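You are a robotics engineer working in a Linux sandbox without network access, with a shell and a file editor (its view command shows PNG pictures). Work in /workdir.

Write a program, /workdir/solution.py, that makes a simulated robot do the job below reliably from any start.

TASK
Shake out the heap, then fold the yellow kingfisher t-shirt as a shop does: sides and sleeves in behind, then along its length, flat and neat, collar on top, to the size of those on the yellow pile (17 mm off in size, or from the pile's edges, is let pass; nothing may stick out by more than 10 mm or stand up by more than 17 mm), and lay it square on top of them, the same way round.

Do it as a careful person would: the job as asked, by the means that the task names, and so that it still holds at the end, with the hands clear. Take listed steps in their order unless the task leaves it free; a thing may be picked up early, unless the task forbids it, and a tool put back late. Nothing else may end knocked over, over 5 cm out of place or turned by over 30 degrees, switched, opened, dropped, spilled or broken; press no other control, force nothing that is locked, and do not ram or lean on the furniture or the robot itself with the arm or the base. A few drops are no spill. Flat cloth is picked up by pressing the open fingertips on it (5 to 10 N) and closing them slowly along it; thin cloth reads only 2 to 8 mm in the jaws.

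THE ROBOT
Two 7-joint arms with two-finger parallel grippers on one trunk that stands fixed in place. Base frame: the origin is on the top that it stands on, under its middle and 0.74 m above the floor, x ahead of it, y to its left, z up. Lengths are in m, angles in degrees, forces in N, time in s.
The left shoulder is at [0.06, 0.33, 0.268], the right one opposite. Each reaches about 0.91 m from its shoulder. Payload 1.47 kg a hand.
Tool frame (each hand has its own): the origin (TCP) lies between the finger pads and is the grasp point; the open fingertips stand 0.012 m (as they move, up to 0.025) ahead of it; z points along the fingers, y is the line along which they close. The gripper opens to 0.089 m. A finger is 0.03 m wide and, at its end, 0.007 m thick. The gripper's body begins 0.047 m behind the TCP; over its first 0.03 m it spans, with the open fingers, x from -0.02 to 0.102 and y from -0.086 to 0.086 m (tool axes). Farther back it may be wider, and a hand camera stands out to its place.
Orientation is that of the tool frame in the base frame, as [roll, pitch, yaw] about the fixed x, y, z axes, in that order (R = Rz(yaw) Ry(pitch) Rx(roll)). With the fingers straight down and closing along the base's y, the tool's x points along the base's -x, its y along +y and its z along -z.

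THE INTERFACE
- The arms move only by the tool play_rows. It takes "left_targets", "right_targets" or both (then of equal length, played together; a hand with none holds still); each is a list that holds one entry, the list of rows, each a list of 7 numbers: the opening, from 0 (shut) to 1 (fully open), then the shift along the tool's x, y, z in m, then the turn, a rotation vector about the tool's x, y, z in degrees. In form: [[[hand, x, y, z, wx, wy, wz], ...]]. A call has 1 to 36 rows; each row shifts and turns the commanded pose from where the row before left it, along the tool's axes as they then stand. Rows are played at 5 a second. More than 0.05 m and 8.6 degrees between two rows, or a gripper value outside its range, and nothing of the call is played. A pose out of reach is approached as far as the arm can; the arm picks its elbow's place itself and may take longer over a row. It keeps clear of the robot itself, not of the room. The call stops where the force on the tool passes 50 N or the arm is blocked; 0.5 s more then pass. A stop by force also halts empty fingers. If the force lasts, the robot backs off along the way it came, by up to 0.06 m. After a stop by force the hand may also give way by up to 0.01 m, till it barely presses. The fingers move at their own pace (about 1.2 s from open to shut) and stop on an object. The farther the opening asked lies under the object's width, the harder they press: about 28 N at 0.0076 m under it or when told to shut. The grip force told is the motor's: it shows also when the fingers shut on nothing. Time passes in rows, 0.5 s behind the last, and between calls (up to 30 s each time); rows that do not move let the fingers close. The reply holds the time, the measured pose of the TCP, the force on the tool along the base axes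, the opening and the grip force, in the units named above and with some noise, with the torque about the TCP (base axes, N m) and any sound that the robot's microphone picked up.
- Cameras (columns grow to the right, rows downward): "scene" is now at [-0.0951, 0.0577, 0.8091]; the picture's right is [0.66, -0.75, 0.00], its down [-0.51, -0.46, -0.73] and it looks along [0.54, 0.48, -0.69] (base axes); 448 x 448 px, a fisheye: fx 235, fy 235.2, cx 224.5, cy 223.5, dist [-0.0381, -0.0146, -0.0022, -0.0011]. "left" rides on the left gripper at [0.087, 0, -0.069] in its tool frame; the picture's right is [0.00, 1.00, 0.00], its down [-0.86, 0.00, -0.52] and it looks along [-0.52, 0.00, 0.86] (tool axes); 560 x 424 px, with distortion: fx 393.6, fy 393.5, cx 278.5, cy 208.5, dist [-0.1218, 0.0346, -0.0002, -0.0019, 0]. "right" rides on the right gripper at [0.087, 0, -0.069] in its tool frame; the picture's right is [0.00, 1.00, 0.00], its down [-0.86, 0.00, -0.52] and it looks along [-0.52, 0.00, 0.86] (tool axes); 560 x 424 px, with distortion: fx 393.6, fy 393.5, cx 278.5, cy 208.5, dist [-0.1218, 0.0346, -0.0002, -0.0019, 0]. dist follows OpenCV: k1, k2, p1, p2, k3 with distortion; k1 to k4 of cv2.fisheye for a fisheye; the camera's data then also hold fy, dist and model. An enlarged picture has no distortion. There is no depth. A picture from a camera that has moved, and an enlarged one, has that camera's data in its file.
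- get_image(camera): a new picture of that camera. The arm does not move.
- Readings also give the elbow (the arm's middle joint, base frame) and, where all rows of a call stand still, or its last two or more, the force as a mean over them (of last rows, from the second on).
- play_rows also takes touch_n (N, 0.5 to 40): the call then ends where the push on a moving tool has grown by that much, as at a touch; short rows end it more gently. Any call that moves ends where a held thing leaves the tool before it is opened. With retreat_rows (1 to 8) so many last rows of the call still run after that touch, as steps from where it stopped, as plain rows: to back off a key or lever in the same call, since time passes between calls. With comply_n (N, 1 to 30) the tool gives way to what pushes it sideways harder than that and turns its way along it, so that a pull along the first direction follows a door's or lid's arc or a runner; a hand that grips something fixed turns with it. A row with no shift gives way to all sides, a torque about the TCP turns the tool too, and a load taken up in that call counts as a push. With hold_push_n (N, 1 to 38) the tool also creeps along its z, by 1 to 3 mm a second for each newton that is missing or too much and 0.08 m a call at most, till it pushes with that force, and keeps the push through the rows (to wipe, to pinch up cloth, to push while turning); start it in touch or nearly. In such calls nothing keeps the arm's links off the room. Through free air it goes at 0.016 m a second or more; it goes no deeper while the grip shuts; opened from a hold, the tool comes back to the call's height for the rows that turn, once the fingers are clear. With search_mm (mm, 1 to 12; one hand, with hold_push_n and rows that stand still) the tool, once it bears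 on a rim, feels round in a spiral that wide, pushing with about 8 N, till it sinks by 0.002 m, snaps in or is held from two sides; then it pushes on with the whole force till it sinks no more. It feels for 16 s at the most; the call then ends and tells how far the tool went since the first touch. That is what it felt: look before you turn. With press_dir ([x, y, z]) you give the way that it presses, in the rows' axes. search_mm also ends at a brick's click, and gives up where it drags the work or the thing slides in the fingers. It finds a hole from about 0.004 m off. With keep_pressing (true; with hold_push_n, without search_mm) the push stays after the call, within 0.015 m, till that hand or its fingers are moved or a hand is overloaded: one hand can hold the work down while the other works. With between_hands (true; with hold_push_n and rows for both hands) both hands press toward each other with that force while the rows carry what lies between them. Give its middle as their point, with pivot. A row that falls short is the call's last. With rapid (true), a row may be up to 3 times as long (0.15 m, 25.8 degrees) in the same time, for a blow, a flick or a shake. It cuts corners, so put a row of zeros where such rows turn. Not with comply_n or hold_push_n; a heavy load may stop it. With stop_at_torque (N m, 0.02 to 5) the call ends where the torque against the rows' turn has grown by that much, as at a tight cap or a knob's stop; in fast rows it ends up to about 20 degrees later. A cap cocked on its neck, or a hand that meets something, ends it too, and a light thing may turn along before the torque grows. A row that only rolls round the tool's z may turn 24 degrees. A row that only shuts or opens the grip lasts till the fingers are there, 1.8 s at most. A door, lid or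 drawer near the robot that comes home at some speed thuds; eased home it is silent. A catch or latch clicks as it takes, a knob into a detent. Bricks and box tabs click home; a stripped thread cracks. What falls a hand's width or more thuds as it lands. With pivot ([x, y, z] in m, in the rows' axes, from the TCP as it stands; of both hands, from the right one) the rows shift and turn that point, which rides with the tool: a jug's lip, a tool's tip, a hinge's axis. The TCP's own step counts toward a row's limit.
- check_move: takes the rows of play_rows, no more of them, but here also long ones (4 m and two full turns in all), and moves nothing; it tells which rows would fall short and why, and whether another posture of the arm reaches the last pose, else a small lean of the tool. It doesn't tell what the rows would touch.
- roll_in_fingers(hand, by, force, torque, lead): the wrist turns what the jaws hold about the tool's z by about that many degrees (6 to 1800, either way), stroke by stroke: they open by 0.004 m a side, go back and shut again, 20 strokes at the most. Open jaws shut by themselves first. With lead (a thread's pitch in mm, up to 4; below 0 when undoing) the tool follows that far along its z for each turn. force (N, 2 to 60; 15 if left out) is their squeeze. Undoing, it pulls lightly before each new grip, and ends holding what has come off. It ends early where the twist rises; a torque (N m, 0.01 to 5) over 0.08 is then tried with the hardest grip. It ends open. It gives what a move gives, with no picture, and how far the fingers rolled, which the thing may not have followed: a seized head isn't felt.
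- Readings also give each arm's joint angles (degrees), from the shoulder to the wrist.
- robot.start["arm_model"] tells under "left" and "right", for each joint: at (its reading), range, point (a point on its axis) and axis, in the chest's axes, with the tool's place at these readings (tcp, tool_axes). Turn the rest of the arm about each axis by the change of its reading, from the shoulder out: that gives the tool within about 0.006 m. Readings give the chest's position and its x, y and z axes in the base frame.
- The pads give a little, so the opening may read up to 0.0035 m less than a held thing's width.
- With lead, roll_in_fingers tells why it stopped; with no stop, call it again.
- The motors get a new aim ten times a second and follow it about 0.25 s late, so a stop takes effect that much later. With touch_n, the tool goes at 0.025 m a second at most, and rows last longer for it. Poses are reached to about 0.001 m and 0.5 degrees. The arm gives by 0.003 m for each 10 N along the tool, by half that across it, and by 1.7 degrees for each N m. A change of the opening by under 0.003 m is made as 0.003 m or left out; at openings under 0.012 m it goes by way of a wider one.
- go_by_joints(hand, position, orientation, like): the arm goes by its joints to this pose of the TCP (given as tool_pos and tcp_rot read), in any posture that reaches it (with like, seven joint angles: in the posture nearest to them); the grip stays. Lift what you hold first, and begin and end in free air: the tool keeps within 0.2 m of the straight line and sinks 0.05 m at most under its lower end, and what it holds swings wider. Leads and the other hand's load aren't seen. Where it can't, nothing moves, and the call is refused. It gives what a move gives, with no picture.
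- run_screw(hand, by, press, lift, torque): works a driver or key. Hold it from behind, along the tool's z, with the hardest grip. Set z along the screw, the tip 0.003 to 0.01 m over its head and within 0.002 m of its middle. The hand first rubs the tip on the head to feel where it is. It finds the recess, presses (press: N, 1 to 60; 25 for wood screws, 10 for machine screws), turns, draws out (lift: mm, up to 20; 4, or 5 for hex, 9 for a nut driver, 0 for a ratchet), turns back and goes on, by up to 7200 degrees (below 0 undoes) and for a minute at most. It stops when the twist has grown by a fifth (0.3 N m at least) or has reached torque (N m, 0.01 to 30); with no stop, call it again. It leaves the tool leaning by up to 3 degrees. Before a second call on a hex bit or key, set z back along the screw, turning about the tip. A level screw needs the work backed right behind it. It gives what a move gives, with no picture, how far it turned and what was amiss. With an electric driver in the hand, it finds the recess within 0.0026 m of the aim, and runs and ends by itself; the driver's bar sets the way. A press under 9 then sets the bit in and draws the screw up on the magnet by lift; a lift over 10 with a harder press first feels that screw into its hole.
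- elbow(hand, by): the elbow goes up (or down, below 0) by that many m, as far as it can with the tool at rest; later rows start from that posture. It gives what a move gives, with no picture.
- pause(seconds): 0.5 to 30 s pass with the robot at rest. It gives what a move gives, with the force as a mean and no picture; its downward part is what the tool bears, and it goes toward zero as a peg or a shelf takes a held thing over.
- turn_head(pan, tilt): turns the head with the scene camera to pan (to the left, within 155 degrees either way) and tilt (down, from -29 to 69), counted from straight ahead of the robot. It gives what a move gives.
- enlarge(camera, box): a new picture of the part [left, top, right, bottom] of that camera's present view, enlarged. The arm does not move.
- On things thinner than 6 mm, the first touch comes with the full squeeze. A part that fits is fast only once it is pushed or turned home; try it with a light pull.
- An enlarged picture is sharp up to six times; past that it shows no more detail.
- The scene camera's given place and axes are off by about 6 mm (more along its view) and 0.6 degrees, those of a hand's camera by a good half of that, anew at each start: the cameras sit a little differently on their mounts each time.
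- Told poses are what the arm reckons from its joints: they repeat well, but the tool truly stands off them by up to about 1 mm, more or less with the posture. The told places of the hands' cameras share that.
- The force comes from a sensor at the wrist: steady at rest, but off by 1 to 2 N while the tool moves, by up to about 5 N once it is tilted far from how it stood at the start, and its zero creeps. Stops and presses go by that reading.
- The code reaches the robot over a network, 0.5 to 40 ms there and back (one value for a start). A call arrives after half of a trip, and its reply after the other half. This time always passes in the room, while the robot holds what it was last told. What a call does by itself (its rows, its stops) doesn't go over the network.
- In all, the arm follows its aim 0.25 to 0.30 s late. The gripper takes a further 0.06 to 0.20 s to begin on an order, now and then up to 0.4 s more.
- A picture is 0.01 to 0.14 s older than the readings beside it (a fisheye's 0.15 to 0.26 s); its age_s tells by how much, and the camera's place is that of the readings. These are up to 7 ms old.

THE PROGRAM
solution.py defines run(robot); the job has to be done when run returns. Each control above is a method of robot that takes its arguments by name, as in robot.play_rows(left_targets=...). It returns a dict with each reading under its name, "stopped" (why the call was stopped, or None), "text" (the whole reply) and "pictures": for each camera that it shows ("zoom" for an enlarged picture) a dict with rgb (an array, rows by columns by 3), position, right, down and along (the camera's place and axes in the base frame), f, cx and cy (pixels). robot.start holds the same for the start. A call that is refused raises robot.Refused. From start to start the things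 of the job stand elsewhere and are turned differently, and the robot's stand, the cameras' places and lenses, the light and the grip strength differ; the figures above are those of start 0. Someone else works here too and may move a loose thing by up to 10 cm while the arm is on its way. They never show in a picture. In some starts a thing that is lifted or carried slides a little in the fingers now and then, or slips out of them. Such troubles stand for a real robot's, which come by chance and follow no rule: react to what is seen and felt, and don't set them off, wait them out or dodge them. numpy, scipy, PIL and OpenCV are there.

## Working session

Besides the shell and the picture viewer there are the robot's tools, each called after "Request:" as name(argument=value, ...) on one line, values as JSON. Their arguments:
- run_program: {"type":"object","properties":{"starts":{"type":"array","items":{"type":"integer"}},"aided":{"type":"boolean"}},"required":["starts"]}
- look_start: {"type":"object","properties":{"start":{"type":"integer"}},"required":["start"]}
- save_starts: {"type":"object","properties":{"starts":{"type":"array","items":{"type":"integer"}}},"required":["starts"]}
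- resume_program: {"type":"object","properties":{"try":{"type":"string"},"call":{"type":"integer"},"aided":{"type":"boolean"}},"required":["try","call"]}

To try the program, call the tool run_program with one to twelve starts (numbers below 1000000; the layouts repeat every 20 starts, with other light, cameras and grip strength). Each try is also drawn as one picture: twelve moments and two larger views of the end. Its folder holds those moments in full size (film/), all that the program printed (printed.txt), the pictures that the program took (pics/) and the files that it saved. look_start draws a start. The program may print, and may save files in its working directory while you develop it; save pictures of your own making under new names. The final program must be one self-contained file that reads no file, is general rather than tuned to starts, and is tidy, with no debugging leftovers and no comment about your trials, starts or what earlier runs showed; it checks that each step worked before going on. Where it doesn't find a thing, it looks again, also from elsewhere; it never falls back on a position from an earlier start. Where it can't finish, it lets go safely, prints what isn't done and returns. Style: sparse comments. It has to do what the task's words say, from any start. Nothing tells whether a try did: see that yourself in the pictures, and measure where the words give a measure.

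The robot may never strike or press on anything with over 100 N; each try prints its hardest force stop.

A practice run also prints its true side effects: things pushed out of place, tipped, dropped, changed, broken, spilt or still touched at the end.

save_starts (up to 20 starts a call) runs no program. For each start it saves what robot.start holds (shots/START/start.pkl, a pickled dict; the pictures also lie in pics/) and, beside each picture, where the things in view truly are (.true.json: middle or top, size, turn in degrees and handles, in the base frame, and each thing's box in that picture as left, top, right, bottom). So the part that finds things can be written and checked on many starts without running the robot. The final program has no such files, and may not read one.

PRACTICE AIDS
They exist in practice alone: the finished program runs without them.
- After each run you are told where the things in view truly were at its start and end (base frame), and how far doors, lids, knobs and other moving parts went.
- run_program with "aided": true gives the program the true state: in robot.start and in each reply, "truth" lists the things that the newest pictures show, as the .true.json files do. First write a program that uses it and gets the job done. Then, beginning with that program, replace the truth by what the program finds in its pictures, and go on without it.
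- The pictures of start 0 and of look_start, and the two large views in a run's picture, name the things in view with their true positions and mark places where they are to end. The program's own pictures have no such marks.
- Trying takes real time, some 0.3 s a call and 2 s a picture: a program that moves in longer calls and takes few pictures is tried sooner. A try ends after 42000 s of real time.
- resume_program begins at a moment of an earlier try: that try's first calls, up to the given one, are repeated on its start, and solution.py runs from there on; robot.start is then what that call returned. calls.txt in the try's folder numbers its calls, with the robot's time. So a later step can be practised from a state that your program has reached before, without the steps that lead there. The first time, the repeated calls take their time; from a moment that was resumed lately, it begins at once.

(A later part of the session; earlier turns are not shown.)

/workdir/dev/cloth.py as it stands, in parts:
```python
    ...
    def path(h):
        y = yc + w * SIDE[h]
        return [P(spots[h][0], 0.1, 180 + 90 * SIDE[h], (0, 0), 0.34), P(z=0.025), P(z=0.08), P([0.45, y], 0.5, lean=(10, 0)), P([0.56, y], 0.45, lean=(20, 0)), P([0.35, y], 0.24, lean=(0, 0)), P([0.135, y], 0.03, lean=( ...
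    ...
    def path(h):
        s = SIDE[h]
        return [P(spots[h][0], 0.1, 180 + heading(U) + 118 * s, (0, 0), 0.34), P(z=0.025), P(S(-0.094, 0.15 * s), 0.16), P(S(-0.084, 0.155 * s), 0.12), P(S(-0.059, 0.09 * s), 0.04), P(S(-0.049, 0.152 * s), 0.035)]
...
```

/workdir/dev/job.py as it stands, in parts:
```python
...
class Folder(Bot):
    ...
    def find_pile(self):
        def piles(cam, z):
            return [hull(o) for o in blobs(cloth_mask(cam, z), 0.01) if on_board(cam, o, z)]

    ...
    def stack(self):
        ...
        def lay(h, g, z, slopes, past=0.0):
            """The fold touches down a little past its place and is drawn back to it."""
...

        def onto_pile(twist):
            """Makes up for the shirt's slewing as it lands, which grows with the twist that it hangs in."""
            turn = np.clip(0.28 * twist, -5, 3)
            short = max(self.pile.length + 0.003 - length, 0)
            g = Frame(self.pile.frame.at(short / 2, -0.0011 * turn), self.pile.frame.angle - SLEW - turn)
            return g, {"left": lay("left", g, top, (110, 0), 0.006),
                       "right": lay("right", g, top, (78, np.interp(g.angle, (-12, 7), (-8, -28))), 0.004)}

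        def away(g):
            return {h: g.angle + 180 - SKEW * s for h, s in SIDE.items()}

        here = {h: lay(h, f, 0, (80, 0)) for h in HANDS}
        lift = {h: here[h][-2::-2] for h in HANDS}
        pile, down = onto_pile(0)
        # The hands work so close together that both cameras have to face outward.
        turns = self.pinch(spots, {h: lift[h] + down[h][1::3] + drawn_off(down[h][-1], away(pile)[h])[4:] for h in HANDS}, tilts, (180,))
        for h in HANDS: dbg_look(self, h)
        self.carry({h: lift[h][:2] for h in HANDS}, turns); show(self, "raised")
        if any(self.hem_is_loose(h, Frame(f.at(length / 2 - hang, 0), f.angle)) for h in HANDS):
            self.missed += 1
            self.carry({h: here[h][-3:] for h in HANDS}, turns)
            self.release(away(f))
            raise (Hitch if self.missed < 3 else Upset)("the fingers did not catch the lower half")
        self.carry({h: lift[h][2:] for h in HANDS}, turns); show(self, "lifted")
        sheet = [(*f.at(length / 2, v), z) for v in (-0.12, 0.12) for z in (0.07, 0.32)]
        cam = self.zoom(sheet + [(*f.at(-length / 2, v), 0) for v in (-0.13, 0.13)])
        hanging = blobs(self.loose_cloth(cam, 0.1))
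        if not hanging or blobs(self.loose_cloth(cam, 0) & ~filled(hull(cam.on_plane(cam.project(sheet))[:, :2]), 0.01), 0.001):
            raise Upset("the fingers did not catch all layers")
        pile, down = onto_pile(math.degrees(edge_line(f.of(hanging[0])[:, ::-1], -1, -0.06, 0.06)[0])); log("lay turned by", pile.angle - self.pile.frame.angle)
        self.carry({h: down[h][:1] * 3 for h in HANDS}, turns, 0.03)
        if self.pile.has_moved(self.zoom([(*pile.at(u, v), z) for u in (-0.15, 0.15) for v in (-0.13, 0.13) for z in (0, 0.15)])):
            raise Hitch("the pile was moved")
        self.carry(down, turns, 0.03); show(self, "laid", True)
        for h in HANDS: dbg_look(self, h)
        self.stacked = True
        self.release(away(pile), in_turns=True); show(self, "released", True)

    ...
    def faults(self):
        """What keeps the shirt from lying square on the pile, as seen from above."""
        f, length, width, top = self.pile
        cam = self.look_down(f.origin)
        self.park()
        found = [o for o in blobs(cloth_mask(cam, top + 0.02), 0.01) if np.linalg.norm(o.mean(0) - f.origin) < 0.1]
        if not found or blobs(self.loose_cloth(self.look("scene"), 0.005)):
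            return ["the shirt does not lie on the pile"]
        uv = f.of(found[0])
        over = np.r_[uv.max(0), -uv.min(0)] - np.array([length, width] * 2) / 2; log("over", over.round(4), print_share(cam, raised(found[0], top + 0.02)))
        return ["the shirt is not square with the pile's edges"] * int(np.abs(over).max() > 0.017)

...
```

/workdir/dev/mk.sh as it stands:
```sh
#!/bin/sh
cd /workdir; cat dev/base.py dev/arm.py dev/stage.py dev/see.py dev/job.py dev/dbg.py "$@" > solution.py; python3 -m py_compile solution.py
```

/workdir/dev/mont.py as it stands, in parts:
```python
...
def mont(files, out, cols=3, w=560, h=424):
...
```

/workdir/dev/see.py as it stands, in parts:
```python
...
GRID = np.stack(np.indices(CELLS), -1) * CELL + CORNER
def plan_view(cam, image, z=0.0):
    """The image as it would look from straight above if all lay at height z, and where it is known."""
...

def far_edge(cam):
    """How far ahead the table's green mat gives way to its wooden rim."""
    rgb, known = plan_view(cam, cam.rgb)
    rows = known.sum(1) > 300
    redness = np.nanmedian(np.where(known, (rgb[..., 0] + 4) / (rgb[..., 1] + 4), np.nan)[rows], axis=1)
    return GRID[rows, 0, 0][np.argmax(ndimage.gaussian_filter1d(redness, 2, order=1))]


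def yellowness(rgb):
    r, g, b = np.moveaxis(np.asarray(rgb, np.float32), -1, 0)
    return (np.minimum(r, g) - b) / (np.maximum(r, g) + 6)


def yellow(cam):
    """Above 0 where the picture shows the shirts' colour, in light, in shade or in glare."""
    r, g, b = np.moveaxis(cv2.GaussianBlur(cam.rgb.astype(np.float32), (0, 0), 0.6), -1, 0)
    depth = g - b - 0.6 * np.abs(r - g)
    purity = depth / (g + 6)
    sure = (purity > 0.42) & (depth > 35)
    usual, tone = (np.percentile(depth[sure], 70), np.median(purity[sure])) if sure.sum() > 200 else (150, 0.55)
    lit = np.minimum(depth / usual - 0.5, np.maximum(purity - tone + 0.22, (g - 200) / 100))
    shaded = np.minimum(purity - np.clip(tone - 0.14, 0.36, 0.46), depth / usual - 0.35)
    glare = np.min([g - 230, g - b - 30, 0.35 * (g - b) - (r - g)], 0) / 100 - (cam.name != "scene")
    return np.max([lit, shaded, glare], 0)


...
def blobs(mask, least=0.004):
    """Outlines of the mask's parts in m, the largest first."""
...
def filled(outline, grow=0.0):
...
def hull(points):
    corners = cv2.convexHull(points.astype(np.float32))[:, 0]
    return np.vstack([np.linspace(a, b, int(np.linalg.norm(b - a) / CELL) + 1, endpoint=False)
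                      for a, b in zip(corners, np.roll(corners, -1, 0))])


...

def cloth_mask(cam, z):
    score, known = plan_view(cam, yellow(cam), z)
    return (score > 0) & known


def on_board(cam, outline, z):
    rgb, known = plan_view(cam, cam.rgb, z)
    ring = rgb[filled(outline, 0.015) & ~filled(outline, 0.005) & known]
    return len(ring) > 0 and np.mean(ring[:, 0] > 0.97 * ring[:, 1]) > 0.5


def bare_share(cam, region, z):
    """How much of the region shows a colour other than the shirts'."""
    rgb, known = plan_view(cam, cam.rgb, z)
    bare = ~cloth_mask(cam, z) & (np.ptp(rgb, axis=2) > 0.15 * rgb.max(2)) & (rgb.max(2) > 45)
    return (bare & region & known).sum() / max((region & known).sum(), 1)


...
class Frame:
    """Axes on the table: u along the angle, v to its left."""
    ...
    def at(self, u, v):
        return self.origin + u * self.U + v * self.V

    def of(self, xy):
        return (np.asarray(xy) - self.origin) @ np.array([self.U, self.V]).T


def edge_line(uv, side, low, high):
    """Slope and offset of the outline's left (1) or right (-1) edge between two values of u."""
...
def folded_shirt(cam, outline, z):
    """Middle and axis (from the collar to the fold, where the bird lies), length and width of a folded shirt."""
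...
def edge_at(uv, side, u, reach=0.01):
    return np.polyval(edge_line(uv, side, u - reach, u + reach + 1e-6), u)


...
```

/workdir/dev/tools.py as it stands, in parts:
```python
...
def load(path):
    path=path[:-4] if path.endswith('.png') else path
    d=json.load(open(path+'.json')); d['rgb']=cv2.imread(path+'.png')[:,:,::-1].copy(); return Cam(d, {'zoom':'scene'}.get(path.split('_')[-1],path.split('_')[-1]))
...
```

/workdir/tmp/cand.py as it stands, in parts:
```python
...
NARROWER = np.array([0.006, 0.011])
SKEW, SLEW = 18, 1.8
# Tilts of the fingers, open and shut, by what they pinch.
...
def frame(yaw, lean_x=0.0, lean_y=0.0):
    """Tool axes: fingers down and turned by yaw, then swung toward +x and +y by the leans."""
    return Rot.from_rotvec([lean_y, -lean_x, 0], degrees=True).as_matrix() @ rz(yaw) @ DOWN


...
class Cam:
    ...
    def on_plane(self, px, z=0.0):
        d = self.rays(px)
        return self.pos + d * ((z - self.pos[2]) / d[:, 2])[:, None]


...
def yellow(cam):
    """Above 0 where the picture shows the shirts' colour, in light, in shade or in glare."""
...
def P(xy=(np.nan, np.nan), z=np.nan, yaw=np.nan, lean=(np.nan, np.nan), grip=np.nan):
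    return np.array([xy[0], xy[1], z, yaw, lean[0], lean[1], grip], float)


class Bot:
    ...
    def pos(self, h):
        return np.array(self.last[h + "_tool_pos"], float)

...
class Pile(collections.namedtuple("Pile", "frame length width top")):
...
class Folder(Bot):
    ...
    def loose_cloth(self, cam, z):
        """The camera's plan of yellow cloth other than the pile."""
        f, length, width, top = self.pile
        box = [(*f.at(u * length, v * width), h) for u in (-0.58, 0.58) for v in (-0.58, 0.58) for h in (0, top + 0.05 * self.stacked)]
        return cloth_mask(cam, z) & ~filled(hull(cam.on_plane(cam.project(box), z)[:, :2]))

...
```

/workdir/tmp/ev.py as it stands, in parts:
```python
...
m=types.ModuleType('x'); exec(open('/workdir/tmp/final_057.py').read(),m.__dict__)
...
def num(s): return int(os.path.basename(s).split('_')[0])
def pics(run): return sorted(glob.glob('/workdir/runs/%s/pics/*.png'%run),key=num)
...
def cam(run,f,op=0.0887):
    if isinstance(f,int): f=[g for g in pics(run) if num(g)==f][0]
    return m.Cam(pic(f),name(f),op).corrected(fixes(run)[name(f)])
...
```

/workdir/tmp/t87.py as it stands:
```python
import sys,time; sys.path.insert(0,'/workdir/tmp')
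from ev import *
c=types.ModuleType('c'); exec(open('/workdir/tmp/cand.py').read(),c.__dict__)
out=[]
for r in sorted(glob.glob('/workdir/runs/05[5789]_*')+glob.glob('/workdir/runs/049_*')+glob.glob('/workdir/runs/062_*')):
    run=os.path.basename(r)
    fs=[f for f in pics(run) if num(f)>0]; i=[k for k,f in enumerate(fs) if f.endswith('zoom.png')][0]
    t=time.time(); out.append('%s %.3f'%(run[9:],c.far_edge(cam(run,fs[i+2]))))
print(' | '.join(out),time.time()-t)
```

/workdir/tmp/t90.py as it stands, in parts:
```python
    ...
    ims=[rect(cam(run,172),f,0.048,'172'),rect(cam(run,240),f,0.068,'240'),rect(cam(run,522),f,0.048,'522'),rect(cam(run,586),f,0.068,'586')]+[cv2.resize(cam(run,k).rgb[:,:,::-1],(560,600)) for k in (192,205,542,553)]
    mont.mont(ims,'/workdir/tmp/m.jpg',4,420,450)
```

```bash
cd /workdir && python3 - <<'EOF'
s=open('dev/job.py').read()
a=s.index("        def onto_pile(twist):"); b=s.index('            return g, {"left": lay(')
s=s[:a]+'''        def onto_pile(twist, sway):
            """Makes up for the shirt's slewing as it lands, which grows with the twist and the sway that it hangs in."""
            turn = np.clip(0.1 * twist + 270 * sway, -3.5, 3.5)
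            short = max(self.pile.length + 0.003 - length, 0)
            g = Frame(self.pile.frame.at(short / 2, -0.4 * sway), self.pile.frame.angle - SLEW - turn)
'''+s[b:]
s=s.replace("onto_pile(0)\n","onto_pile(0, 0)\n")
a=s.index("        pile, down = onto_pile(math.degrees("); b=s.index('; log("lay turned by"')
s=s[:a]+'''        uv = f.of(hanging[0])
        twist, fold = edge_line(uv[:, ::-1], -1, -0.06, 0.06)
        sway = np.mean([edge_at(uv, s, fold + 0.035) for s in (1, -1)])
        pile, down = onto_pile(math.degrees(twist), np.clip(sway, -0.012, 0.012))'''+s[b:]
open('dev/job.py','w').write(s)
s=open('dev/base.py').read(); s=s.replace("SKEW, SLEW = 18, 1.8","SKEW, SLEW = 18, 1.6"); open('dev/base.py','w').write(s)
s=open('dev/see.py').read()
s=s.replace('''    depth = g - b - 0.6 * np.abs(r - g)
    purity''','''    # Under a green cast, wood would pass for cloth.
    rough = (g - b - 0.6 * np.abs(r - g) > np.maximum(0.42 * (g + 6), 35)) & (r < 250)
    warmth = np.clip(1.05 * np.median(g[rough] / (r[rough] + 1)), 1, 1.2) if rough.sum() > 200 else 1
    depth = g - b - 0.6 * np.maximum(warmth * r - g, g - r)
    purity''')
open('dev/see.py','w').write(s)
EOF
python3 dev/strip.py tmp/cand.py; cat > tmp/t92.py <<'EOF'
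import sys,time,math; sys.path.insert(0,'/workdir/tmp')
from t81 import *
from concurrent.futures import ProcessPoolExecutor
n=types.ModuleType('c'); exec(open('/workdir/tmp/cand.py').read(),n.__dict__)
def ratio(c):
    r,g,b=np.moveaxis(c.rgb.astype(np.float32),-1,0); k=(g-b-0.6*abs(r-g)>np.maximum(0.42*(g+6),35))&(r<250); return np.median(r[k]/g[k]),np.median(b[k]/g[k])
def one(r):
    run=os.path.basename(r); pf=pile(run)
    D=[s for s in down(run) if abs(json.load(open(s[:-3]+'json'))['position'][1]-pf.origin[1])<0.03]
    a,e=cam(run,D[0]),cam(run,D[-1]); res=[]
    for k in (m,n):
        fo=[k.hull(o) for o in k.blobs(k.cloth_mask(a,0.046),0.01) if k.on_board(a,o,0.046)][0]; f,L,W=k.folded_shirt(a,fo,0.046)
        mk=k.cloth_mask(e,0.068); o=[o for o in k.blobs(mk,0.01) if np.linalg.norm(o.mean(0)-pf.origin)<0.1][0]; uv=pf.of(o)
        G=pf.of(m.GRID); ring=((abs(G[...,0])>0.13)|(abs(G[...,1])>0.108))
        res.append(np.r_[f.angle-pf.angle,1000*pf.of(f.origin),1000*L,1000*W,1000*uv.min(0),1000*uv.max(0),(mk&ring).sum()])
    z=[s for s in pics(run) if s.endswith('zoom.png')][8]
    return run,ratio(a),ratio(cam(run,z)),res
if __name__=='__main__':
    np.set_printoptions(suppress=True,linewidth=200)
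    with ProcessPoolExecutor(4) as ex: R=list(ex.map(one,sorted(glob.glob('/workdir/runs/05[5789]_*')+glob.glob('/workdir/runs/062_*')+glob.glob('/workdir/runs/073_*')+sys.argv[1:])))
    print('hand r/g',np.sort([r[1][0] for r in R]).round(2)); print('scene r/g',np.sort([r[2][0] for r in R]).round(2))
    for run,a,b,res in R:
        if np.abs(res[0]-res[1])[:9].max()>1.2 or max(res[0][9],res[1][9])>20: print(run,np.round(a,2),'\n   ',res[0].round(1),'\n   ',res[1].round(1))
    for k in (0,1): X=np.array([r[3][k] for r in R]); print(X.mean(0).round(2),X.std(0).round(2))
EOF
time python3 tmp/t92.py
```

```text
1322 lines; longest 141
hand r/g [0.96 1.05 1.06 1.06 1.06 1.07 1.07 1.07 1.07 1.07 1.08 1.08 1.08 1.08 1.09 1.09 1.09 1.09 1.09 1.09 1.09 1.09 1.09 1.1  1.1  1.1  1.1  1.1  1.1  1.1  1.1  1.1  1.1  1.1  1.1  1.1  1.11 1.11 1.11
 1.11 1.11 1.11 1.11 1.11 1.12 1.12 1.12 1.12 1.12 1.12 1.12 1.13 1.13 1.14 1.14 1.15 1.15 1.15 1.16 1.16 1.16 1.16]
scene r/g [1.01 1.03 1.03 1.05 1.05 1.06 1.06 1.06 1.07 1.07 1.07 1.07 1.07 1.07 1.07 1.08 1.08 1.08 1.08 1.08 1.08 1.08 1.08 1.09 1.09 1.09 1.09 1.09 1.09 1.09 1.09 1.09 1.09 1.1  1.1  1.1  1.1  1.1  1.1
 1.1  1.1  1.1  1.1  1.1  1.11 1.11 1.11 1.11 1.11 1.11 1.11 1.12 1.12 1.12 1.13 1.13 1.14 1.15 1.15 1.15 1.16 1.19]
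055_start833 [1.11 0.34] 
    [  -1.    -2.8   -2.   214.4  182.4 -108.6  -89.9  115.1  110.5  130. ] 
    [  -1.    -2.8   -2.   214.4  182.4 -108.6  -89.9  115.1  110.5  130. ]
057_start919 [1.16 0.35] 
    [  -0.2    0.2   -1.4  221.8  181.5 -116.4 -108.8  114.7   90.6   33. ] 
    [  -0.2    0.2   -1.4  221.8  181.5 -116.4 -108.8  114.7   90.6   33. ]
059_start1117 [1.16 0.38] 
    [   0.8  -17.9    9.9  256.   203.6 -120.4  -98.9  108.2   98.4   79. ] 
    [   0.8  -17.9    9.9  256.   203.6 -120.4  -98.9  108.2   98.4   79. ]
062_start1209 [1.12 0.34] 
    [  -0.     0.3   -1.7  221.   182.5 -114.7  -98.5  119.    95.8  218. ] 
    [  -0.     0.3   -1.7  221.   182.5 -114.7  -98.5  119.    95.8  218. ]
073_start1306 [0.96 0.37] 
    [  -0.3   -1.8   -1.4  220.1  182.9 -142.6 -107.8  133.8  112.1 1587. ] 
    [  -0.3   -1.5   -1.1  220.1  180.8 -114.6 -106.4  113.4   94.3    0. ]
[   0.     -0.75   -0.9   220.85  180.8  -115.75  -94.89  115.37   96.15   33.73] [  0.79   2.44   1.51   4.81   3.07   6.15   5.15   4.86   5.12 201.62]
[   0.     -0.75   -0.9   220.85  180.77 -115.3   -94.87  115.04   95.87    8.13] [ 0.79  2.44  1.51  4.81  3.06  5.1   5.09  4.25  4.7  33.16]
real	0m18.464s
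user	0m34.769s
sys	0m1.033s
```

```bash
cd /workdir && cat > tmp/t93.py <<'EOF'
import sys,time; sys.path.insert(0,'/workdir/tmp')
from t81 import *
n=types.ModuleType('c'); exec(open('/workdir/tmp/cand.py').read(),n.__dict__)
ims=[]
for run in ('059_start1117','062_start1209','055_start833'):
  f=pile(run)
  D=[s for s in down(run) if abs(cam(run,s).pos[1]-f.origin[1])<0.03]
  for s in (D[0],D[-2],D[-1]):
    c=cam(run,s)
    r,g,b=np.moveaxis(cv2.GaussianBlur(c.rgb.astype(np.float32),(0,0),0.6),-1,0)
    mk=(n.yellow(c)>0).astype(np.uint8); ys,xs=np.nonzero(mk); uv=f.of(c.on_plane(np.c_[xs,ys],0.055)[:,:2]); k=((abs(uv[:,0])>0.125)|(abs(uv[:,1])>0.103))&(abs(uv).max(1)<0.16)
    depth=g-b-0.6*np.abs(r-g); purity=depth/(g+6); sure=(purity>0.42)&(depth>35)
    print(run,num(s),'usual %.0f tone %.2f'%(np.percentile(depth[sure],70),np.median(purity[sure])),k.sum(),np.median(c.rgb[ys[k],xs[k]],0) if k.any() else '', np.percentile(purity[ys[k],xs[k]],[10,50,90]).round(2) if k.any() else '',np.percentile(depth[ys[k],xs[k]],[10,50,90]).round() if k.any() else '')
    im=c.rgb[:,:,::-1].copy(); cv2.drawContours(im,cv2.findContours(mk,cv2.RETR_LIST,cv2.CHAIN_APPROX_NONE)[0],-1,(0,0,255),1); cv2.putText(im,run[9:]+' '+str(num(s)),(4,400),0,0.8,(0,0,0),2); ims.append(im)
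mont.mont(ims,'/workdir/tmp/m.jpg',3,560,424)
EOF
python3 tmp/t93.py
```

```text
059_start1117 21 usual 143 tone 0.52 1272 [255. 250. 170.] [0.28 0.29 0.32] [72. 75. 82.]
059_start1117 219 usual 135 tone 0.52 632 [255. 242. 166.] [0.27 0.28 0.29] [68. 69. 71.]
059_start1117 270 usual 117 tone 0.46 101 [255. 231. 157.] [0.24 0.25 0.26] [59. 59. 60.]
062_start1209 21 usual 120 tone 0.48 313 [255. 223. 143.] [0.25 0.27 0.38] [44. 61. 62.]
062_start1209 192 usual 115 tone 0.47 94 [105. 104.  64.] [0.26 0.36 0.39] [41. 43. 58.]
062_start1209 260 usual 110 tone 0.46 471 [247. 213. 136.] [0.25 0.26 0.28] [55. 56. 57.]
055_start833 21 usual 132 tone 0.50 4 [108.5 108.   60. ] [0.37 0.37 0.37] [47. 47. 48.]
055_start833 174 usual 133 tone 0.50 4 [113.5 108.5  58.5] [0.37 0.37 0.37] [47. 47. 48.]
055_start833 224 usual 119 tone 0.52 926 [221. 197.  85.] [0.38 0.51 0.59] [ 70. 105. 119.]
```

View /workdir/tmp/m.jpg

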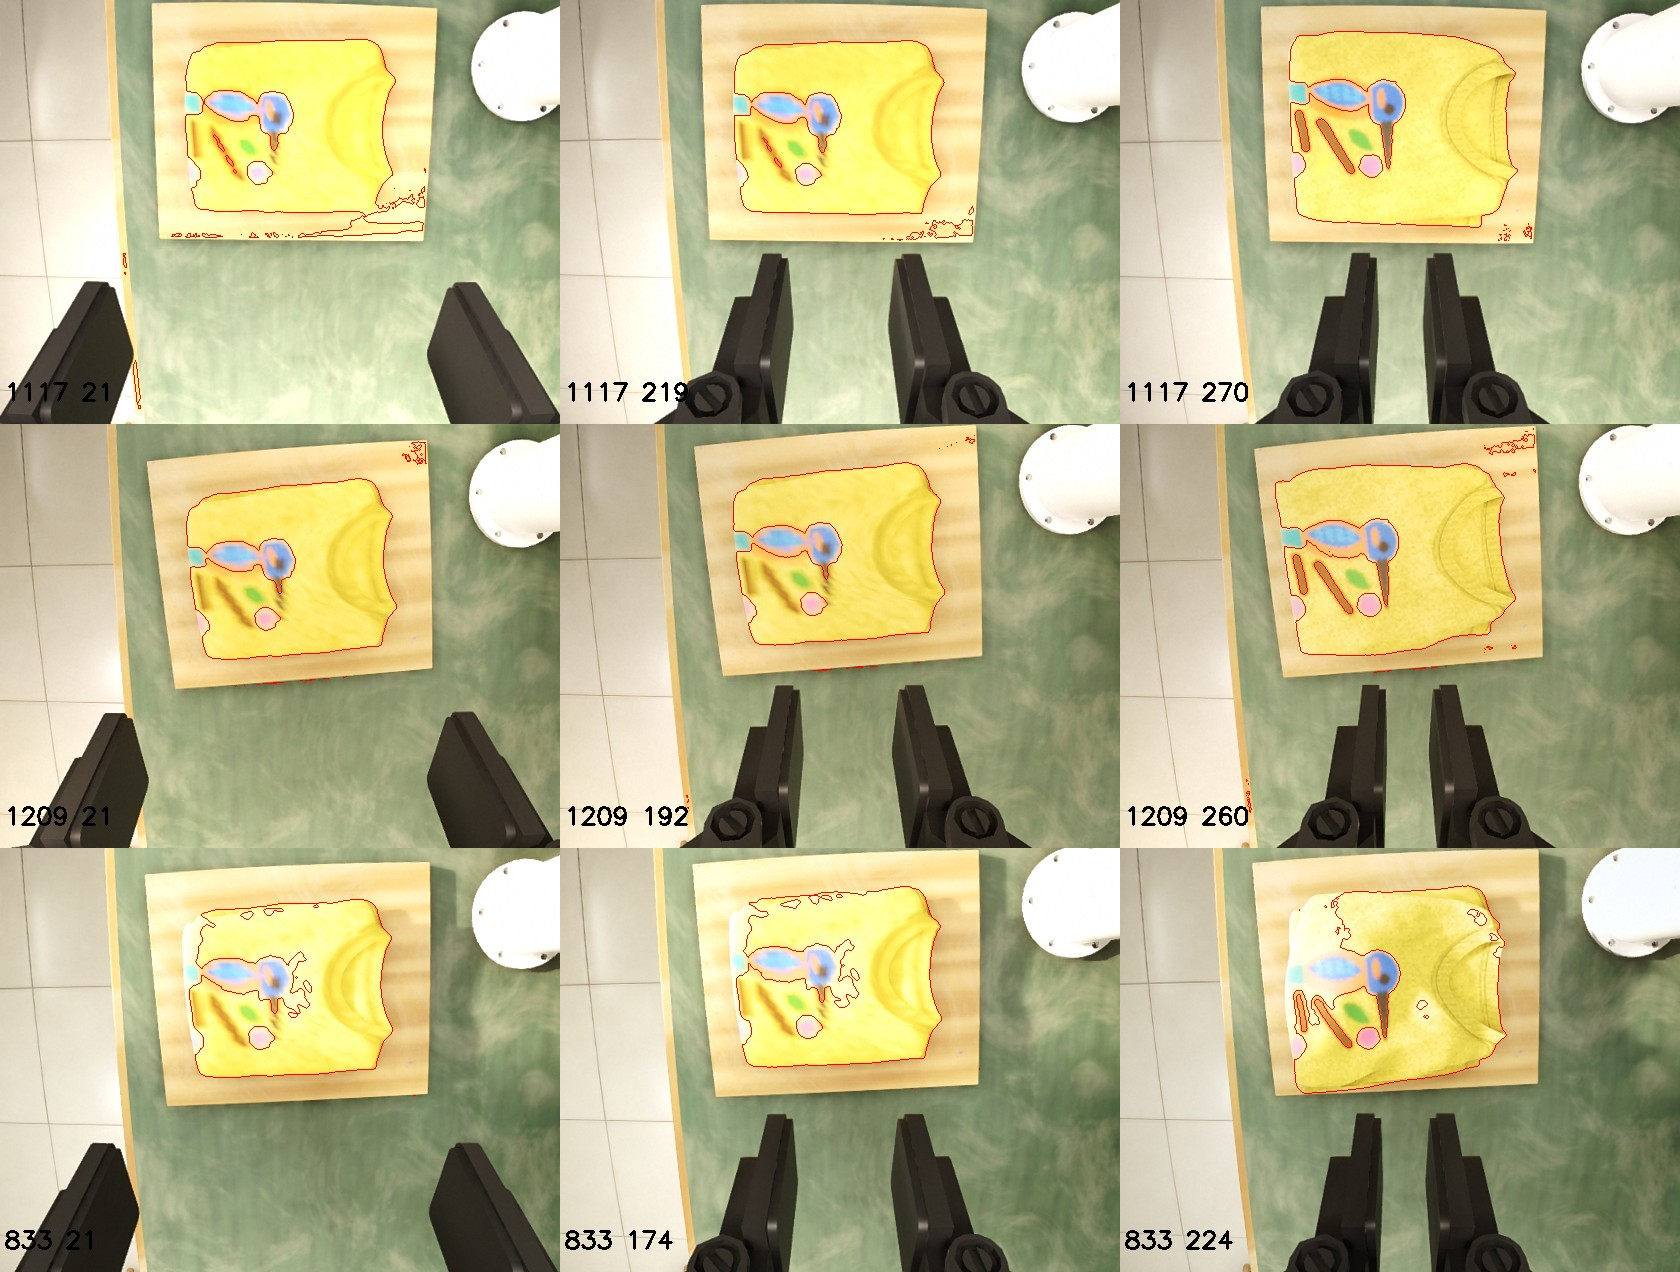

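```bash
cd /workdir && python3 - <<'EOF'
s=open('dev/see.py').read()
s=s.replace('''def cloth_mask(cam, z):
    score, known = plan_view(cam, yellow(cam), z)
    return (score > 0) & known
''','''def cloth_mask(cam, z, least=0.0):
    score, known = plan_view(cam, yellow(cam), z)
    return (score > least) & known


def folded_outlines(cam, z):
    """Bright wood is faintly yellow too, so faint parts count only right beside strong ones."""
    faint = cloth_mask(cam, z)
    return [blobs(faint & filled(hull(o), 0.003))[0] for o in blobs(cloth_mask(cam, z, 0.12), 0.01)]
''')
open('dev/see.py','w').write(s)
s=open('dev/job.py').read()
s=s.replace("[hull(o) for o in blobs(cloth_mask(cam, z), 0.01) if on_board","[hull(o) for o in folded_outlines(cam, z) if on_board")
s=s.replace("[o for o in blobs(cloth_mask(cam, top + 0.02), 0.01) if np.linalg","[o for o in folded_outlines(cam, top + 0.02) if np.linalg")
open('dev/job.py','w').write(s)
s=open('tmp/t92.py').read()
s=s.replace("n.__dict__)\n","n.__dict__)\nm.folded_outlines=lambda c,z:m.blobs(m.cloth_mask(c,z),0.01)\nGAIN=np.array(eval(os.environ.get('GAIN','1,1,1')))\n")
s=s.replace("k.blobs(k.cloth_mask(a,0.046),0.01)","k.folded_outlines(a,0.046)").replace("k.blobs(mk,0.01)","k.folded_outlines(e,0.068)").replace(" or max(res[0][9],res[1][9])>20","").replace("; res=[]\n","; res=[]\n    for c in (a,e): c.rgb=np.clip(c.rgb*GAIN,0,255).astype(np.uint8)\n")
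open('tmp/t92.py','w').write(s)
EOF
python3 dev/strip.py tmp/cand.py; time python3 tmp/t92.py | tail -n +3
```

```text
1328 lines; longest 141
scene r/g [1.01 1.03 1.03 1.05 1.05 1.06 1.06 1.06 1.07 1.07 1.07 1.07 1.07 1.07 1.07 1.08 1.08 1.08 1.08 1.08 1.08 1.08 1.08 1.09 1.09 1.09 1.09 1.09 1.09 1.09 1.09 1.09 1.09 1.1  1.1  1.1  1.1  1.1  1.1
 1.1  1.1  1.1  1.1  1.1  1.11 1.11 1.11 1.11 1.11 1.11 1.11 1.12 1.12 1.12 1.13 1.13 1.14 1.15 1.15 1.15 1.16 1.19]
055_start829 [1.13 0.4 ] 
    [  -1.1   -1.5   -0.8  220.5  182.5 -118.9  -88.1  117.5   97.3    5. ] 
    [  -1.3   -1.9   -0.8  220.   182.5 -118.9  -88.1  114.2   97.3    5. ]
055_start833 [1.11 0.34] 
    [  -1.    -2.8   -2.   214.4  182.4 -108.6  -89.9  115.1  110.5  130. ] 
    [  -1.    -2.8   -2.   214.4  182.4 -108.6  -88.5  115.1  110.5  130. ]
059_start1102 [1.1  0.35] 
    [   0.8   -1.5   -0.9  218.2  178.8 -128.9  -90.6  108.3  109.4   16. ] 
    [   1.1   -3.8   -4.   214.1  172.7 -128.9  -90.6  108.3  109.4   16. ]
059_start1117 [1.16 0.38] 
    [   0.8  -17.9    9.9  256.   203.6 -120.4  -98.9  108.2   98.4   79. ] 
    [  -0.4    0.3   -1.2  219.8  180.8 -120.4  -98.9  108.2   98.4   79. ]
073_start1306 [0.96 0.37] 
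    [  -0.3   -1.8   -1.4  220.1  182.9 -142.6 -107.8  133.8  112.1 1587. ] 
    [  -0.3   -1.5   -1.1  220.1  180.8 -114.6 -106.4  113.4   94.3    0. ]
[   0.     -0.75   -0.9   220.85  180.8  -115.75  -94.89  115.37   96.15   33.73] [  0.79   2.44   1.51   4.81   3.07   6.15   5.15   4.86   5.12 201.62]
[  -0.01   -0.5    -1.13  220.2   180.31 -115.3   -94.84  114.98   95.87    8.13] [ 0.8   1.15  0.71  1.85  1.32  5.1   5.12  4.24  4.7  33.16]
real	0m25.224s
user	0m47.689s
sys	0m1.494s
```

```bash
cd /workdir && cat > tmp/t94.py <<'EOF'
import sys,time; sys.path.insert(0,'/workdir/tmp')
from t81 import *
n=types.ModuleType('c'); exec(open('/workdir/tmp/cand.py').read(),n.__dict__)
ims=[]
for run in ('059_start1102','055_start829'):
  f=pile(run)
  D=[s for s in down(run) if abs(cam(run,s).pos[1]-f.origin[1])<0.03]
  for s in (D[0],D[1],D[-1]):
    c=cam(run,s); im=c.rgb[:,:,::-1].copy()
    for t,col in ((0,(0,0,255)),(0.12,(255,0,0))):
        cv2.drawContours(im,cv2.findContours((n.yellow(c)>t).astype(np.uint8),cv2.RETR_LIST,cv2.CHAIN_APPROX_NONE)[0],-1,col,1)
    cv2.putText(im,run[9:]+' '+str(num(s)),(4,400),0,0.8,(0,0,0),2); ims.append(im)
mont.mont(ims,'/workdir/tmp/m.jpg',3,560,424)
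EOF
python3 tmp/t94.py
```

```text
(no output)
```

View /workdir/tmp/m.jpg

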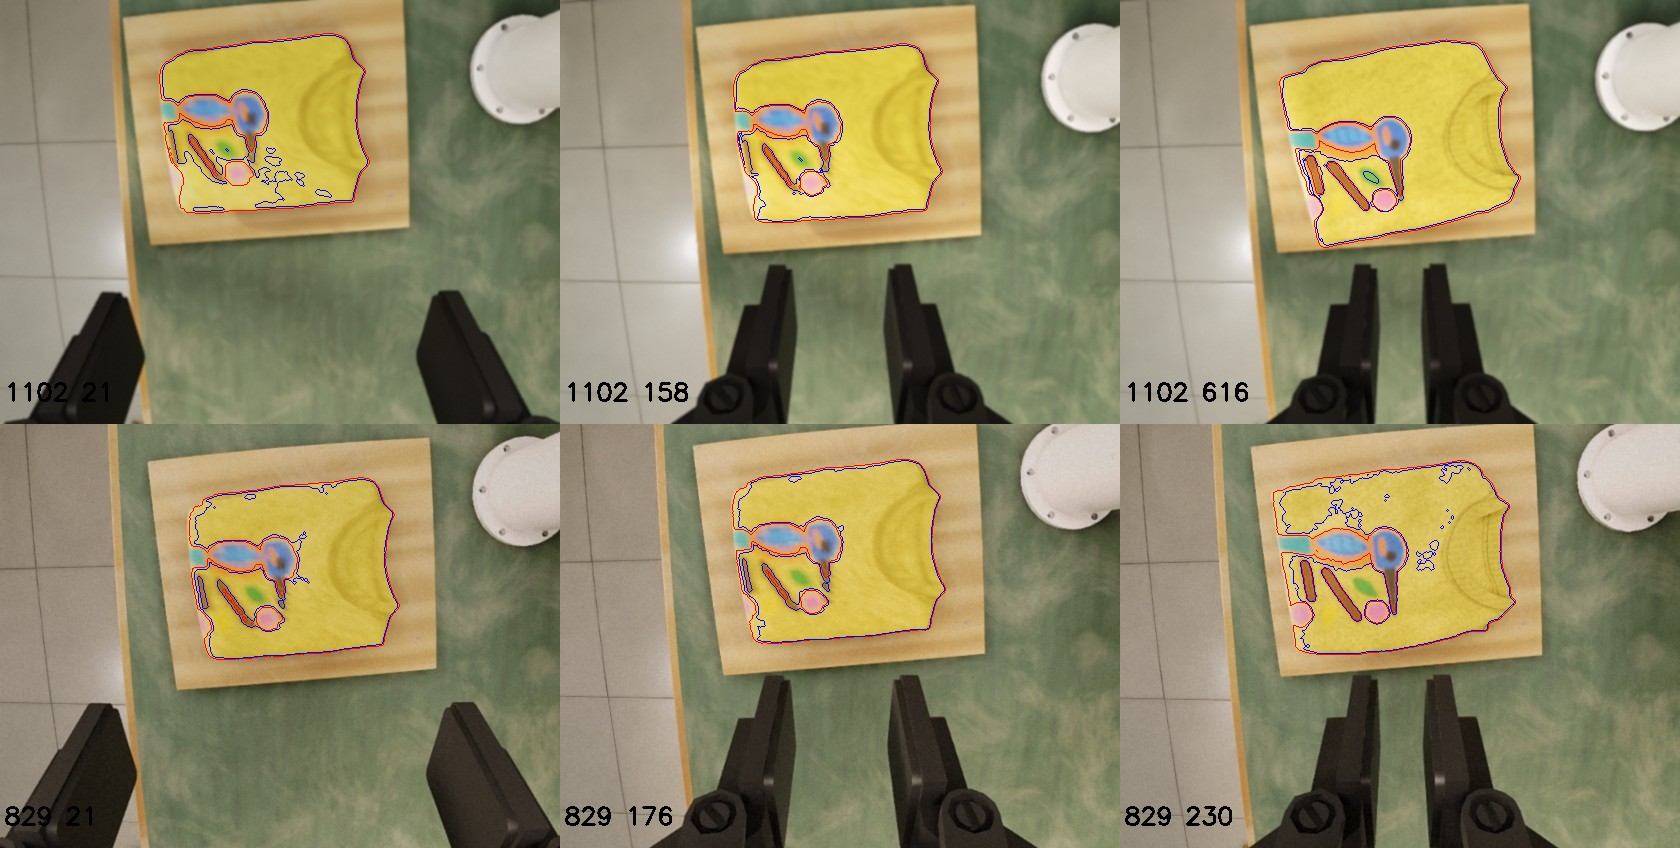

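```bash
cd /workdir && python3 - <<'EOF'
s=open('dev/see.py').read()
s=s.replace('''    """Bright wood is faintly yellow too, so faint parts count only right beside strong ones."""
    faint = cloth_mask(cam, z)
    return [blobs(faint & filled(hull(o), 0.003))[0] for o in blobs(cloth_mask(cam, z, 0.12), 0.01)]
''','''    """Bright wood is faintly yellow too, so faint parts count only within the box around strong ones."""
    boxes = [cv2.boxPoints(cv2.minAreaRect(o.astype(np.float32))) for o in blobs(cloth_mask(cam, z, 0.12), 0.01)]
    return [blobs(cloth_mask(cam, z) & filled(box, 0.003))[0] for box in boxes]
''')
open('dev/see.py','w').write(s)
EOF
python3 dev/strip.py tmp/cand.py; python3 tmp/t92.py | tail -n +5; for g in 1.15,1.15,1.15 0.92,1,0.92 1.06,1,0.95; do echo GAIN $g; GAIN=$g python3 tmp/t92.py | tail -n +5 | cut -c1-90 | tail -n 26; done
```

```text
1328 lines; longest 141
055_start829 [1.13 0.4 ] 
    [  -1.1   -1.5   -0.8  220.5  182.5 -118.9  -88.1  117.5   97.3    5. ] 
    [  -1.1   -1.5   -0.8  220.5  182.5 -118.9  -88.1  114.2   97.3    5. ]
055_start833 [1.11 0.34] 
    [  -1.    -2.8   -2.   214.4  182.4 -108.6  -89.9  115.1  110.5  130. ] 
    [  -1.    -2.8   -2.   214.4  182.4 -108.6  -88.5  115.1  110.5  130. ]
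059_start1117 [1.16 0.38] 
    [   0.8  -17.9    9.9  256.   203.6 -120.4  -98.9  108.2   98.4   79. ] 
    [  -0.4    0.3   -1.2  219.8  180.8 -120.4  -98.9  108.2   98.4   79. ]
073_start1306 [0.96 0.37] 
    [  -0.3   -1.8   -1.4  220.1  182.9 -142.6 -107.8  133.8  112.1 1587. ] 
    [  -0.3   -1.5   -1.1  220.1  180.8 -114.6 -106.4  113.4   94.3    0. ]
[   0.     -0.75   -0.9   220.85  180.8  -115.75  -94.89  115.37   96.15   33.73] [  0.79   2.44   1.51   4.81   3.07   6.15   5.15   4.86   5.12 201.62]
[  -0.01   -0.46   -1.08  220.27  180.4  -115.3   -94.84  114.99   95.87    8.13] [ 0.79  1.07  0.61  1.69  0.91  5.1   5.12  4.24  4.7  33.16]
GAIN 1.15,1.15,1.15
059_start1117 [0.83 0.43] 
    [   4.   -22.    -2.1  276.   224.3 -143.5  -98.9  135.9  112.8 2540. ] 
    [   0.5   -3.7   -1.1  226.8  188.6 -123.8  -98.8  106.8  102.1  914. ]
062_start1209 [1.22 0.34] 
    [  -0.9  -19.9   -2.9  262.1  213.6 -145.7 -119.4  119.8   95.7 1778. ] 
    [  -0.4   -1.4   -2.3  225.   183.9 -115.6 -106.4  119.8   95.7 1778. ]
073_start1302 [1.17 0.3 ] 
    [  -0.5   -1.2   -0.1  222.6  181.1 -115.7  -96.8  132.8   92.9 1284. ] 
    [  -0.5   -1.2   -0.1  222.6  181.1 -115.7  -96.8  115.6   92.9 1284. ]
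073_start1304 [1.09 0.38] 
    [   1.5   -0.5   -1.3  222.2  181.1 -144.3 -119.8  112.   112.9 2175. ] 
    [   1.5   -0.5   -1.3  222.2  181.1 -123.9 -102.8  112.    92.7 2175. ]
073_start1306 [0.96 0.37] 
    [  -2.7   -2.8   -4.9  222.2  190.7 -143.1 -107.9  121.8  112.9 1859. ] 
    [  -0.4   -1.7   -1.3  220.3  181.5 -115.6 -106.4  113.1   94.7   31. ]
073_start1307 [1.16 0.38] 
    [   0.3   -2.3   -2.   220.   182.2 -144.  -116.   116.   112.  2488. ] 
    [   0.3   -2.3   -2.   220.   182.2 -111.  -103.   116.    91.  2488. ]
073_start1310 [0.88 0.36] 
    [   1.     0.5   -0.3  221.7  180.6 -114.9  -98.4  119.    90.9    0. ] 
    [   1.    -0.1   -0.6  220.4  179.7 -114.9  -98.4  119.    90.9    0. ]
073_start1313 [1.2  0.37] 
    [  -1.2    0.6   -1.8  219.4  179.9 -144.4 -118.2  118.6  113.1 2216. ] 
    [  -1.2    0.6   -1.8  219.4  179.9 -114.2  -88.3  115.8   95.3  243. ]
[   0.11   -3.22   -0.94  226.53  185.48 -121.38  -98.17  117.51   99.4   561.08] [   1.33
[  -0.02   -0.83   -1.08  220.66  180.71 -115.84  -95.33  114.92   96.37  381.56] [  0.78 
GAIN 0.92,1,0.92
GAIN 1.06,1,0.95
055_start829 [1.2  0.37] 
    [  -0.4   -1.3   -0.8  220.8  182.5 -118.9  -88.1  117.6   97.3   55. ] 
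    [  -0.4   -1.3   -0.8  220.8  182.5 -118.9  -88.1  114.2   97.3   55. ]
059_start1103 [0.93 0.36] 
    [   0.5    0.8   -0.5  221.8  181.5 -114.   -94.3  116.9   92.4   24. ] 
    [   0.5    1.    -0.5  220.1  181.  -114.   -94.3  116.9   92.4   24. ]
059_start1117 [0.86 0.37] 
    [  -0.9  -12.5   13.2  272.3  209.8 -140.7  -98.1  108.3  115.3  963. ] 
    [   0.     0.2   -1.6  218.2  178.9 -120.5  -98.1  108.3  102.1  963. ]
073_start1306 [1.01 0.35] 
    [   0.4   -1.3   -1.3  221.5  181.4 -115.6 -107.3  115.9   94.7  410. ] 
    [   0.3   -1.3   -1.2  221.5  181.3 -115.6 -107.2  114.2   94.5  120. ]
[  -0.     -0.59   -0.87  221.35  180.82 -115.64  -94.86  115.31   96.11   89.69] [  0.75 
[   0.01   -0.39   -1.11  220.44  180.32 -115.3   -94.84  115.22   95.89   84.84] [  0.74 concurrent.futures.process._RemoteTraceback: 
"""
Traceback (most recent call last):
  File "/workdir/tmp/t92.py", line 15, in one
    fo=[k.hull(o) for o in k.folded_outlines(a,0.046) if k.on_board(a,o,0.046)][0]; f,L,W=k.folded_shirt(a,fo,0.046)
       ~~~~~~~~~~~~~~~~~~~~~~~~~~~~~~~~~~~~~~~~~~~~~~~~~~~~~~~~~~~~~~~~~~~~~~~~^^^
IndexError: list index out of range
"""

The above exception was the direct cause of the following exception:

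Traceback (most recent call last):
  File "/workdir/tmp/t92.py", line 23, in <module>
    with ProcessPoolExecutor(4) as ex: R=list(ex.map(one,sorted(glob.glob('/workdir/runs/05[5789]_*')+glob.glob('/workdir/runs/062_*')+glob.glob('/workdir/runs/073_*')+sys.argv[1:])))
                                         ~~~~^^^^^^^^^^^^^^^^^^^^^^^^^^^^^^^^^^^^^^^^^^^^^^^^^^^^^^^^^^^^^^^^^^^^^^^^^^^^^^^^^^^^^^^^^^^^^^^^^^^^^^^^^^^^^^^^^^^^^^^^^^^^^^^^^^^^^^^^^^
IndexError: list index out of range
```

```bash
cd /workdir && python3 - <<'EOF'
s=open('dev/see.py').read()
a=s.index("def on_board("); b=s.index("def bare_share(")
s=s[:a]+'''def plan_redness(cam, z=0.0):
    rgb, known = plan_view(cam, cam.rgb, z)
    return (rgb[..., 0] + 4) / (rgb[..., 1] + 4), known


def far_edge(cam):
    """How far ahead the table's green mat gives way to its wooden rim."""
    redness, known = plan_redness(cam)
    rows = known.sum(1) > 300
    profile = np.nanmedian(np.where(known, redness, np.nan)[rows], axis=1)
    return GRID[rows, 0, 0][np.argmax(ndimage.gaussian_filter1d(profile, 2, order=1))]


def on_board(cam, outline, z):
    redness, known = plan_redness(cam, z)
    ring = redness[filled(outline, 0.015) & ~filled(outline, 0.005) & known]
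    return len(ring) > 0 and np.median(ring) > 0.97 * min(1, np.median(redness[filled(outline)]))


'''+s[b:]
a=s.index("def far_edge("); b=s.index("def yellowness(")
s=s[:a]+s[b:]
open('dev/see.py','w').write(s)
s=open('tmp/t92.py').read().replace("if k.on_board","if n.on_board"); open('tmp/t92.py','w').write(s)
EOF
python3 dev/strip.py tmp/cand.py; python3 tmp/t87.py | cut -c1-200; GAIN=0.92,1,0.92 python3 tmp/t92.py | tail -n 11 | cut -c1-160
cat > tmp/t95.py <<'EOF'
import sys,time,math,copy; sys.path.insert(0,'/workdir/tmp')
from t81 import *
from concurrent.futures import ProcessPoolExecutor
from scipy.spatial import cKDTree as T
n=types.ModuleType('c'); exec(open('/workdir/tmp/cand.py').read(),n.__dict__)
GAINS=((1,1,1),(0.88,1,0.95),(1.15,1.15,1.15),(1.07,1,0.93))
def one(r):
    run=os.path.basename(r); pf=pile(run); P=pics(run); out=[]
    job=types.SimpleNamespace(pile=m.Pile(pf,0.22,0.181,0.046),stacked=False)
    S=[P[i] for i in range(8,len(P)) if P[i].endswith('zoom.png') and P[i-1].endswith('scene.png')][-6:]
    for s in S:
        c=cam(run,s); ref=m.blobs(m.Folder.loose_cloth(job,c,0.005))[0]; row=[]
        for g in GAINS:
            d=copy.copy(c); d.rgb=np.clip(c.rgb*np.array(g),0,255).astype(np.uint8)
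            for k in (m,n):
                o=k.blobs(k.Folder.loose_cloth(job,d,0.005))[0]; row.append(1000*max(T(m.hull(o)).query(m.hull(ref))[0].max(),T(m.hull(ref)).query(m.hull(o))[0].max()))
        out.append((run,num(s),row))
    return out
if __name__=='__main__':
    np.set_printoptions(suppress=True,linewidth=200)
    with ProcessPoolExecutor(4) as ex: R=sum(ex.map(one,sorted(glob.glob('/workdir/runs/05[89]_*')+glob.glob('/workdir/runs/062_*')+glob.glob('/workdir/runs/073_*'))),[])
    X=np.array([r[2] for r in R]); print(len(X),(X>6).sum(0),np.median(X,0).round(1))
    for r in R:
        if max(r[2][1::2])>6: print(r[0],r[1],np.round(r[2]))
EOF
time python3 tmp/t95.py
```

```text
1333 lines; longest 141
720 0.537 | 721 0.536 | 723 0.537 | 724 0.538 | 727 0.538 | 734 0.536 | 829 0.537 | 830 0.536 | 831 0.537 | 833 0.538 | 835 0.537 | 836 0.536 | 900 0.536 | 901 0.536 | 902 0.537 | 903 0.535 | 905 0.53
264 [ 0  0 13  5 22 22  5  5] [0.  0.  1.4 1.1 1.1 1.1 1.1 1.1]
058_start1007 115 [  0.   0. 169. 169. 127. 127.  12.  12.]
058_start1007 124 [  0.   0. 174. 174. 131. 131.  11.  11.]
058_start1007 142 [  0.   0. 164. 164. 163. 163.   6.   6.]
058_start1007 160 [  0.   0. 191. 191.  27.  27.  18.  18.]
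058_start1007 179 [  0.   0.   2.   2. 127. 127.   2.   2.]
058_start1007 192 [0. 0. 1. 1. 7. 7. 1. 1.]
059_start1103 111 [ 0.  0. 38.  1.  8.  8.  1.  1.]
059_start1113 141 [0. 0. 1. 1. 6. 6. 1. 1.]
059_start1113 159 [  0.   0.   2.   1. 189. 189.   1.   1.]
059_start1113 191 [ 0.  0.  3.  3. 28. 28.  6.  6.]
059_start1117 150 [ 0.  0.  2.  1. 10. 10.  1.  1.]
059_start1117 159 [ 0.  0.  2.  1. 11. 11.  1.  1.]
059_start1117 177 [ 0.  0.  2.  1. 21. 21.  1.  1.]
059_start1117 195 [ 0.  0.  1.  1. 23. 23.  1.  1.]
062_start1206 105 [ 0.  0.  1.  1. 25. 25.  1.  1.]
062_start1206 114 [ 0.  0.  1.  1. 14. 14.  1.  1.]
062_start1206 133 [ 0.  0. 10. 10. 26. 26.  1.  1.]
062_start1207 121 [ 0.  0.  2.  1. 10. 10.  1.  1.]
062_start1207 130 [ 0.  0.  2.  1. 11. 11.  1.  1.]
062_start1207 149 [  0.   0.   2.   1. 167. 167.   1.   1.]
062_start1207 167 [  0.   0.   2.   1. 205. 205.   1.   1.]
073_start1319 147 [0. 0. 4. 1. 8. 8. 1. 1.]concurrent.futures.process._RemoteTraceback: 
"""
Traceback (most recent call last):
  File "/workdir/tmp/t92.py", line 15, in one
    fo=[k.hull(o) for o in k.folded_outlines(a,0.046) if n.on_board(a,o,0.046)][0]; f,L,W=k.folded_shirt(a,fo,0.046)
       ~~~~~~~~~~~~~~~~~~~~~~~~~~~~~~~~~~~~~~~~~~~~~~~~~~~~~~~~~~~~~~~~~~~~~~~~^^^
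IndexError: list index out of range
"""

The above exception was the direct cause of the following exception:

Traceback (most recent call last):
  File "/workdir/tmp/t92.py", line 23, in <module>
    with ProcessPoolExecutor(4) as ex: R=list(ex.map(one,sorted(glob.glob('/workdir/runs/05[5789]_*')+glob.glob('/workdir/runs/062_*')+glob.glob('/workdir/runs/073_*')+sys.argv[1:])))
                                         ~~~~^^^^^^^^^^^^^^^^^^^^^^^^^^^^^^^^^^^^^^^^^^^^^^^^^^^^^^^^^^^^^^^^^^^^^^^^^^^^^^^^^^^^^^^^^^^^^^^^^^^^^^^^^^^^^^^^^^^^^^^^^^^^^^^^^^^^^^^^^^
IndexError: list index out of range

real	1m21.162s
user	2m36.668s
sys	0m0.496s
```

```bash
cd /workdir && cat > tmp/t96.py <<'EOF'
import sys,time,copy; sys.path.insert(0,'/workdir/tmp')
from t81 import *
n=types.ModuleType('c'); exec(open('/workdir/tmp/cand.py').read(),n.__dict__)
ims=[]
for run,k,g in (('058_start1007',115,1),('058_start1007',115,1.15),('058_start1007',142,1.15),('058_start1007',179,1.15),('059_start1113',159,1.15),('059_start1113',191,1.15),('062_start1207',149,1.15),('062_start1207',167,1.15),('062_start1206',105,1.15),('062_start1206',133,1.15),('059_start1117',177,1.15),('059_start1117',195,1.15)):
    c=cam(run,k); c.rgb=np.clip(c.rgb*float(g),0,255).astype(np.uint8); im=c.rgb[:,:,::-1].copy()
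    for t,col in ((0,(0,0,255)),(0.12,(255,0,0))):
        cv2.drawContours(im,cv2.findContours((n.yellow(c)>t).astype(np.uint8),cv2.RETR_LIST,cv2.CHAIN_APPROX_NONE)[0],-1,col,1)
    cv2.putText(im,run[9:]+' '+str(k),(4,400),0,0.8,(0,0,0),2); ims.append(im)
mont.mont(ims,'/workdir/tmp/m.jpg',4,430,430)
for r in sorted(glob.glob('/workdir/runs/05[5789]_*')+glob.glob('/workdir/runs/062_*')+glob.glob('/workdir/runs/073_*')):
    run=os.path.basename(r); a=cam(run,21); a0=a.rgb; a.rgb=np.clip(a.rgb*np.array([0.92,1,0.92]),0,255).astype(np.uint8)
    o=min(n.folded_outlines(a,0.046),key=lambda o:np.linalg.norm(o.mean(0)-pile(run).origin))
    if not n.on_board(a,o,0.046):
        R,known=n.plan_redness(a,0.046); print(run,np.median(R[n.filled(o,0.015)&~n.filled(o,0.005)]),np.median(R[n.filled(o)]),(a0[...,0]==255).mean())
EOF
python3 tmp/t96.py
```

```text
(no output)
```

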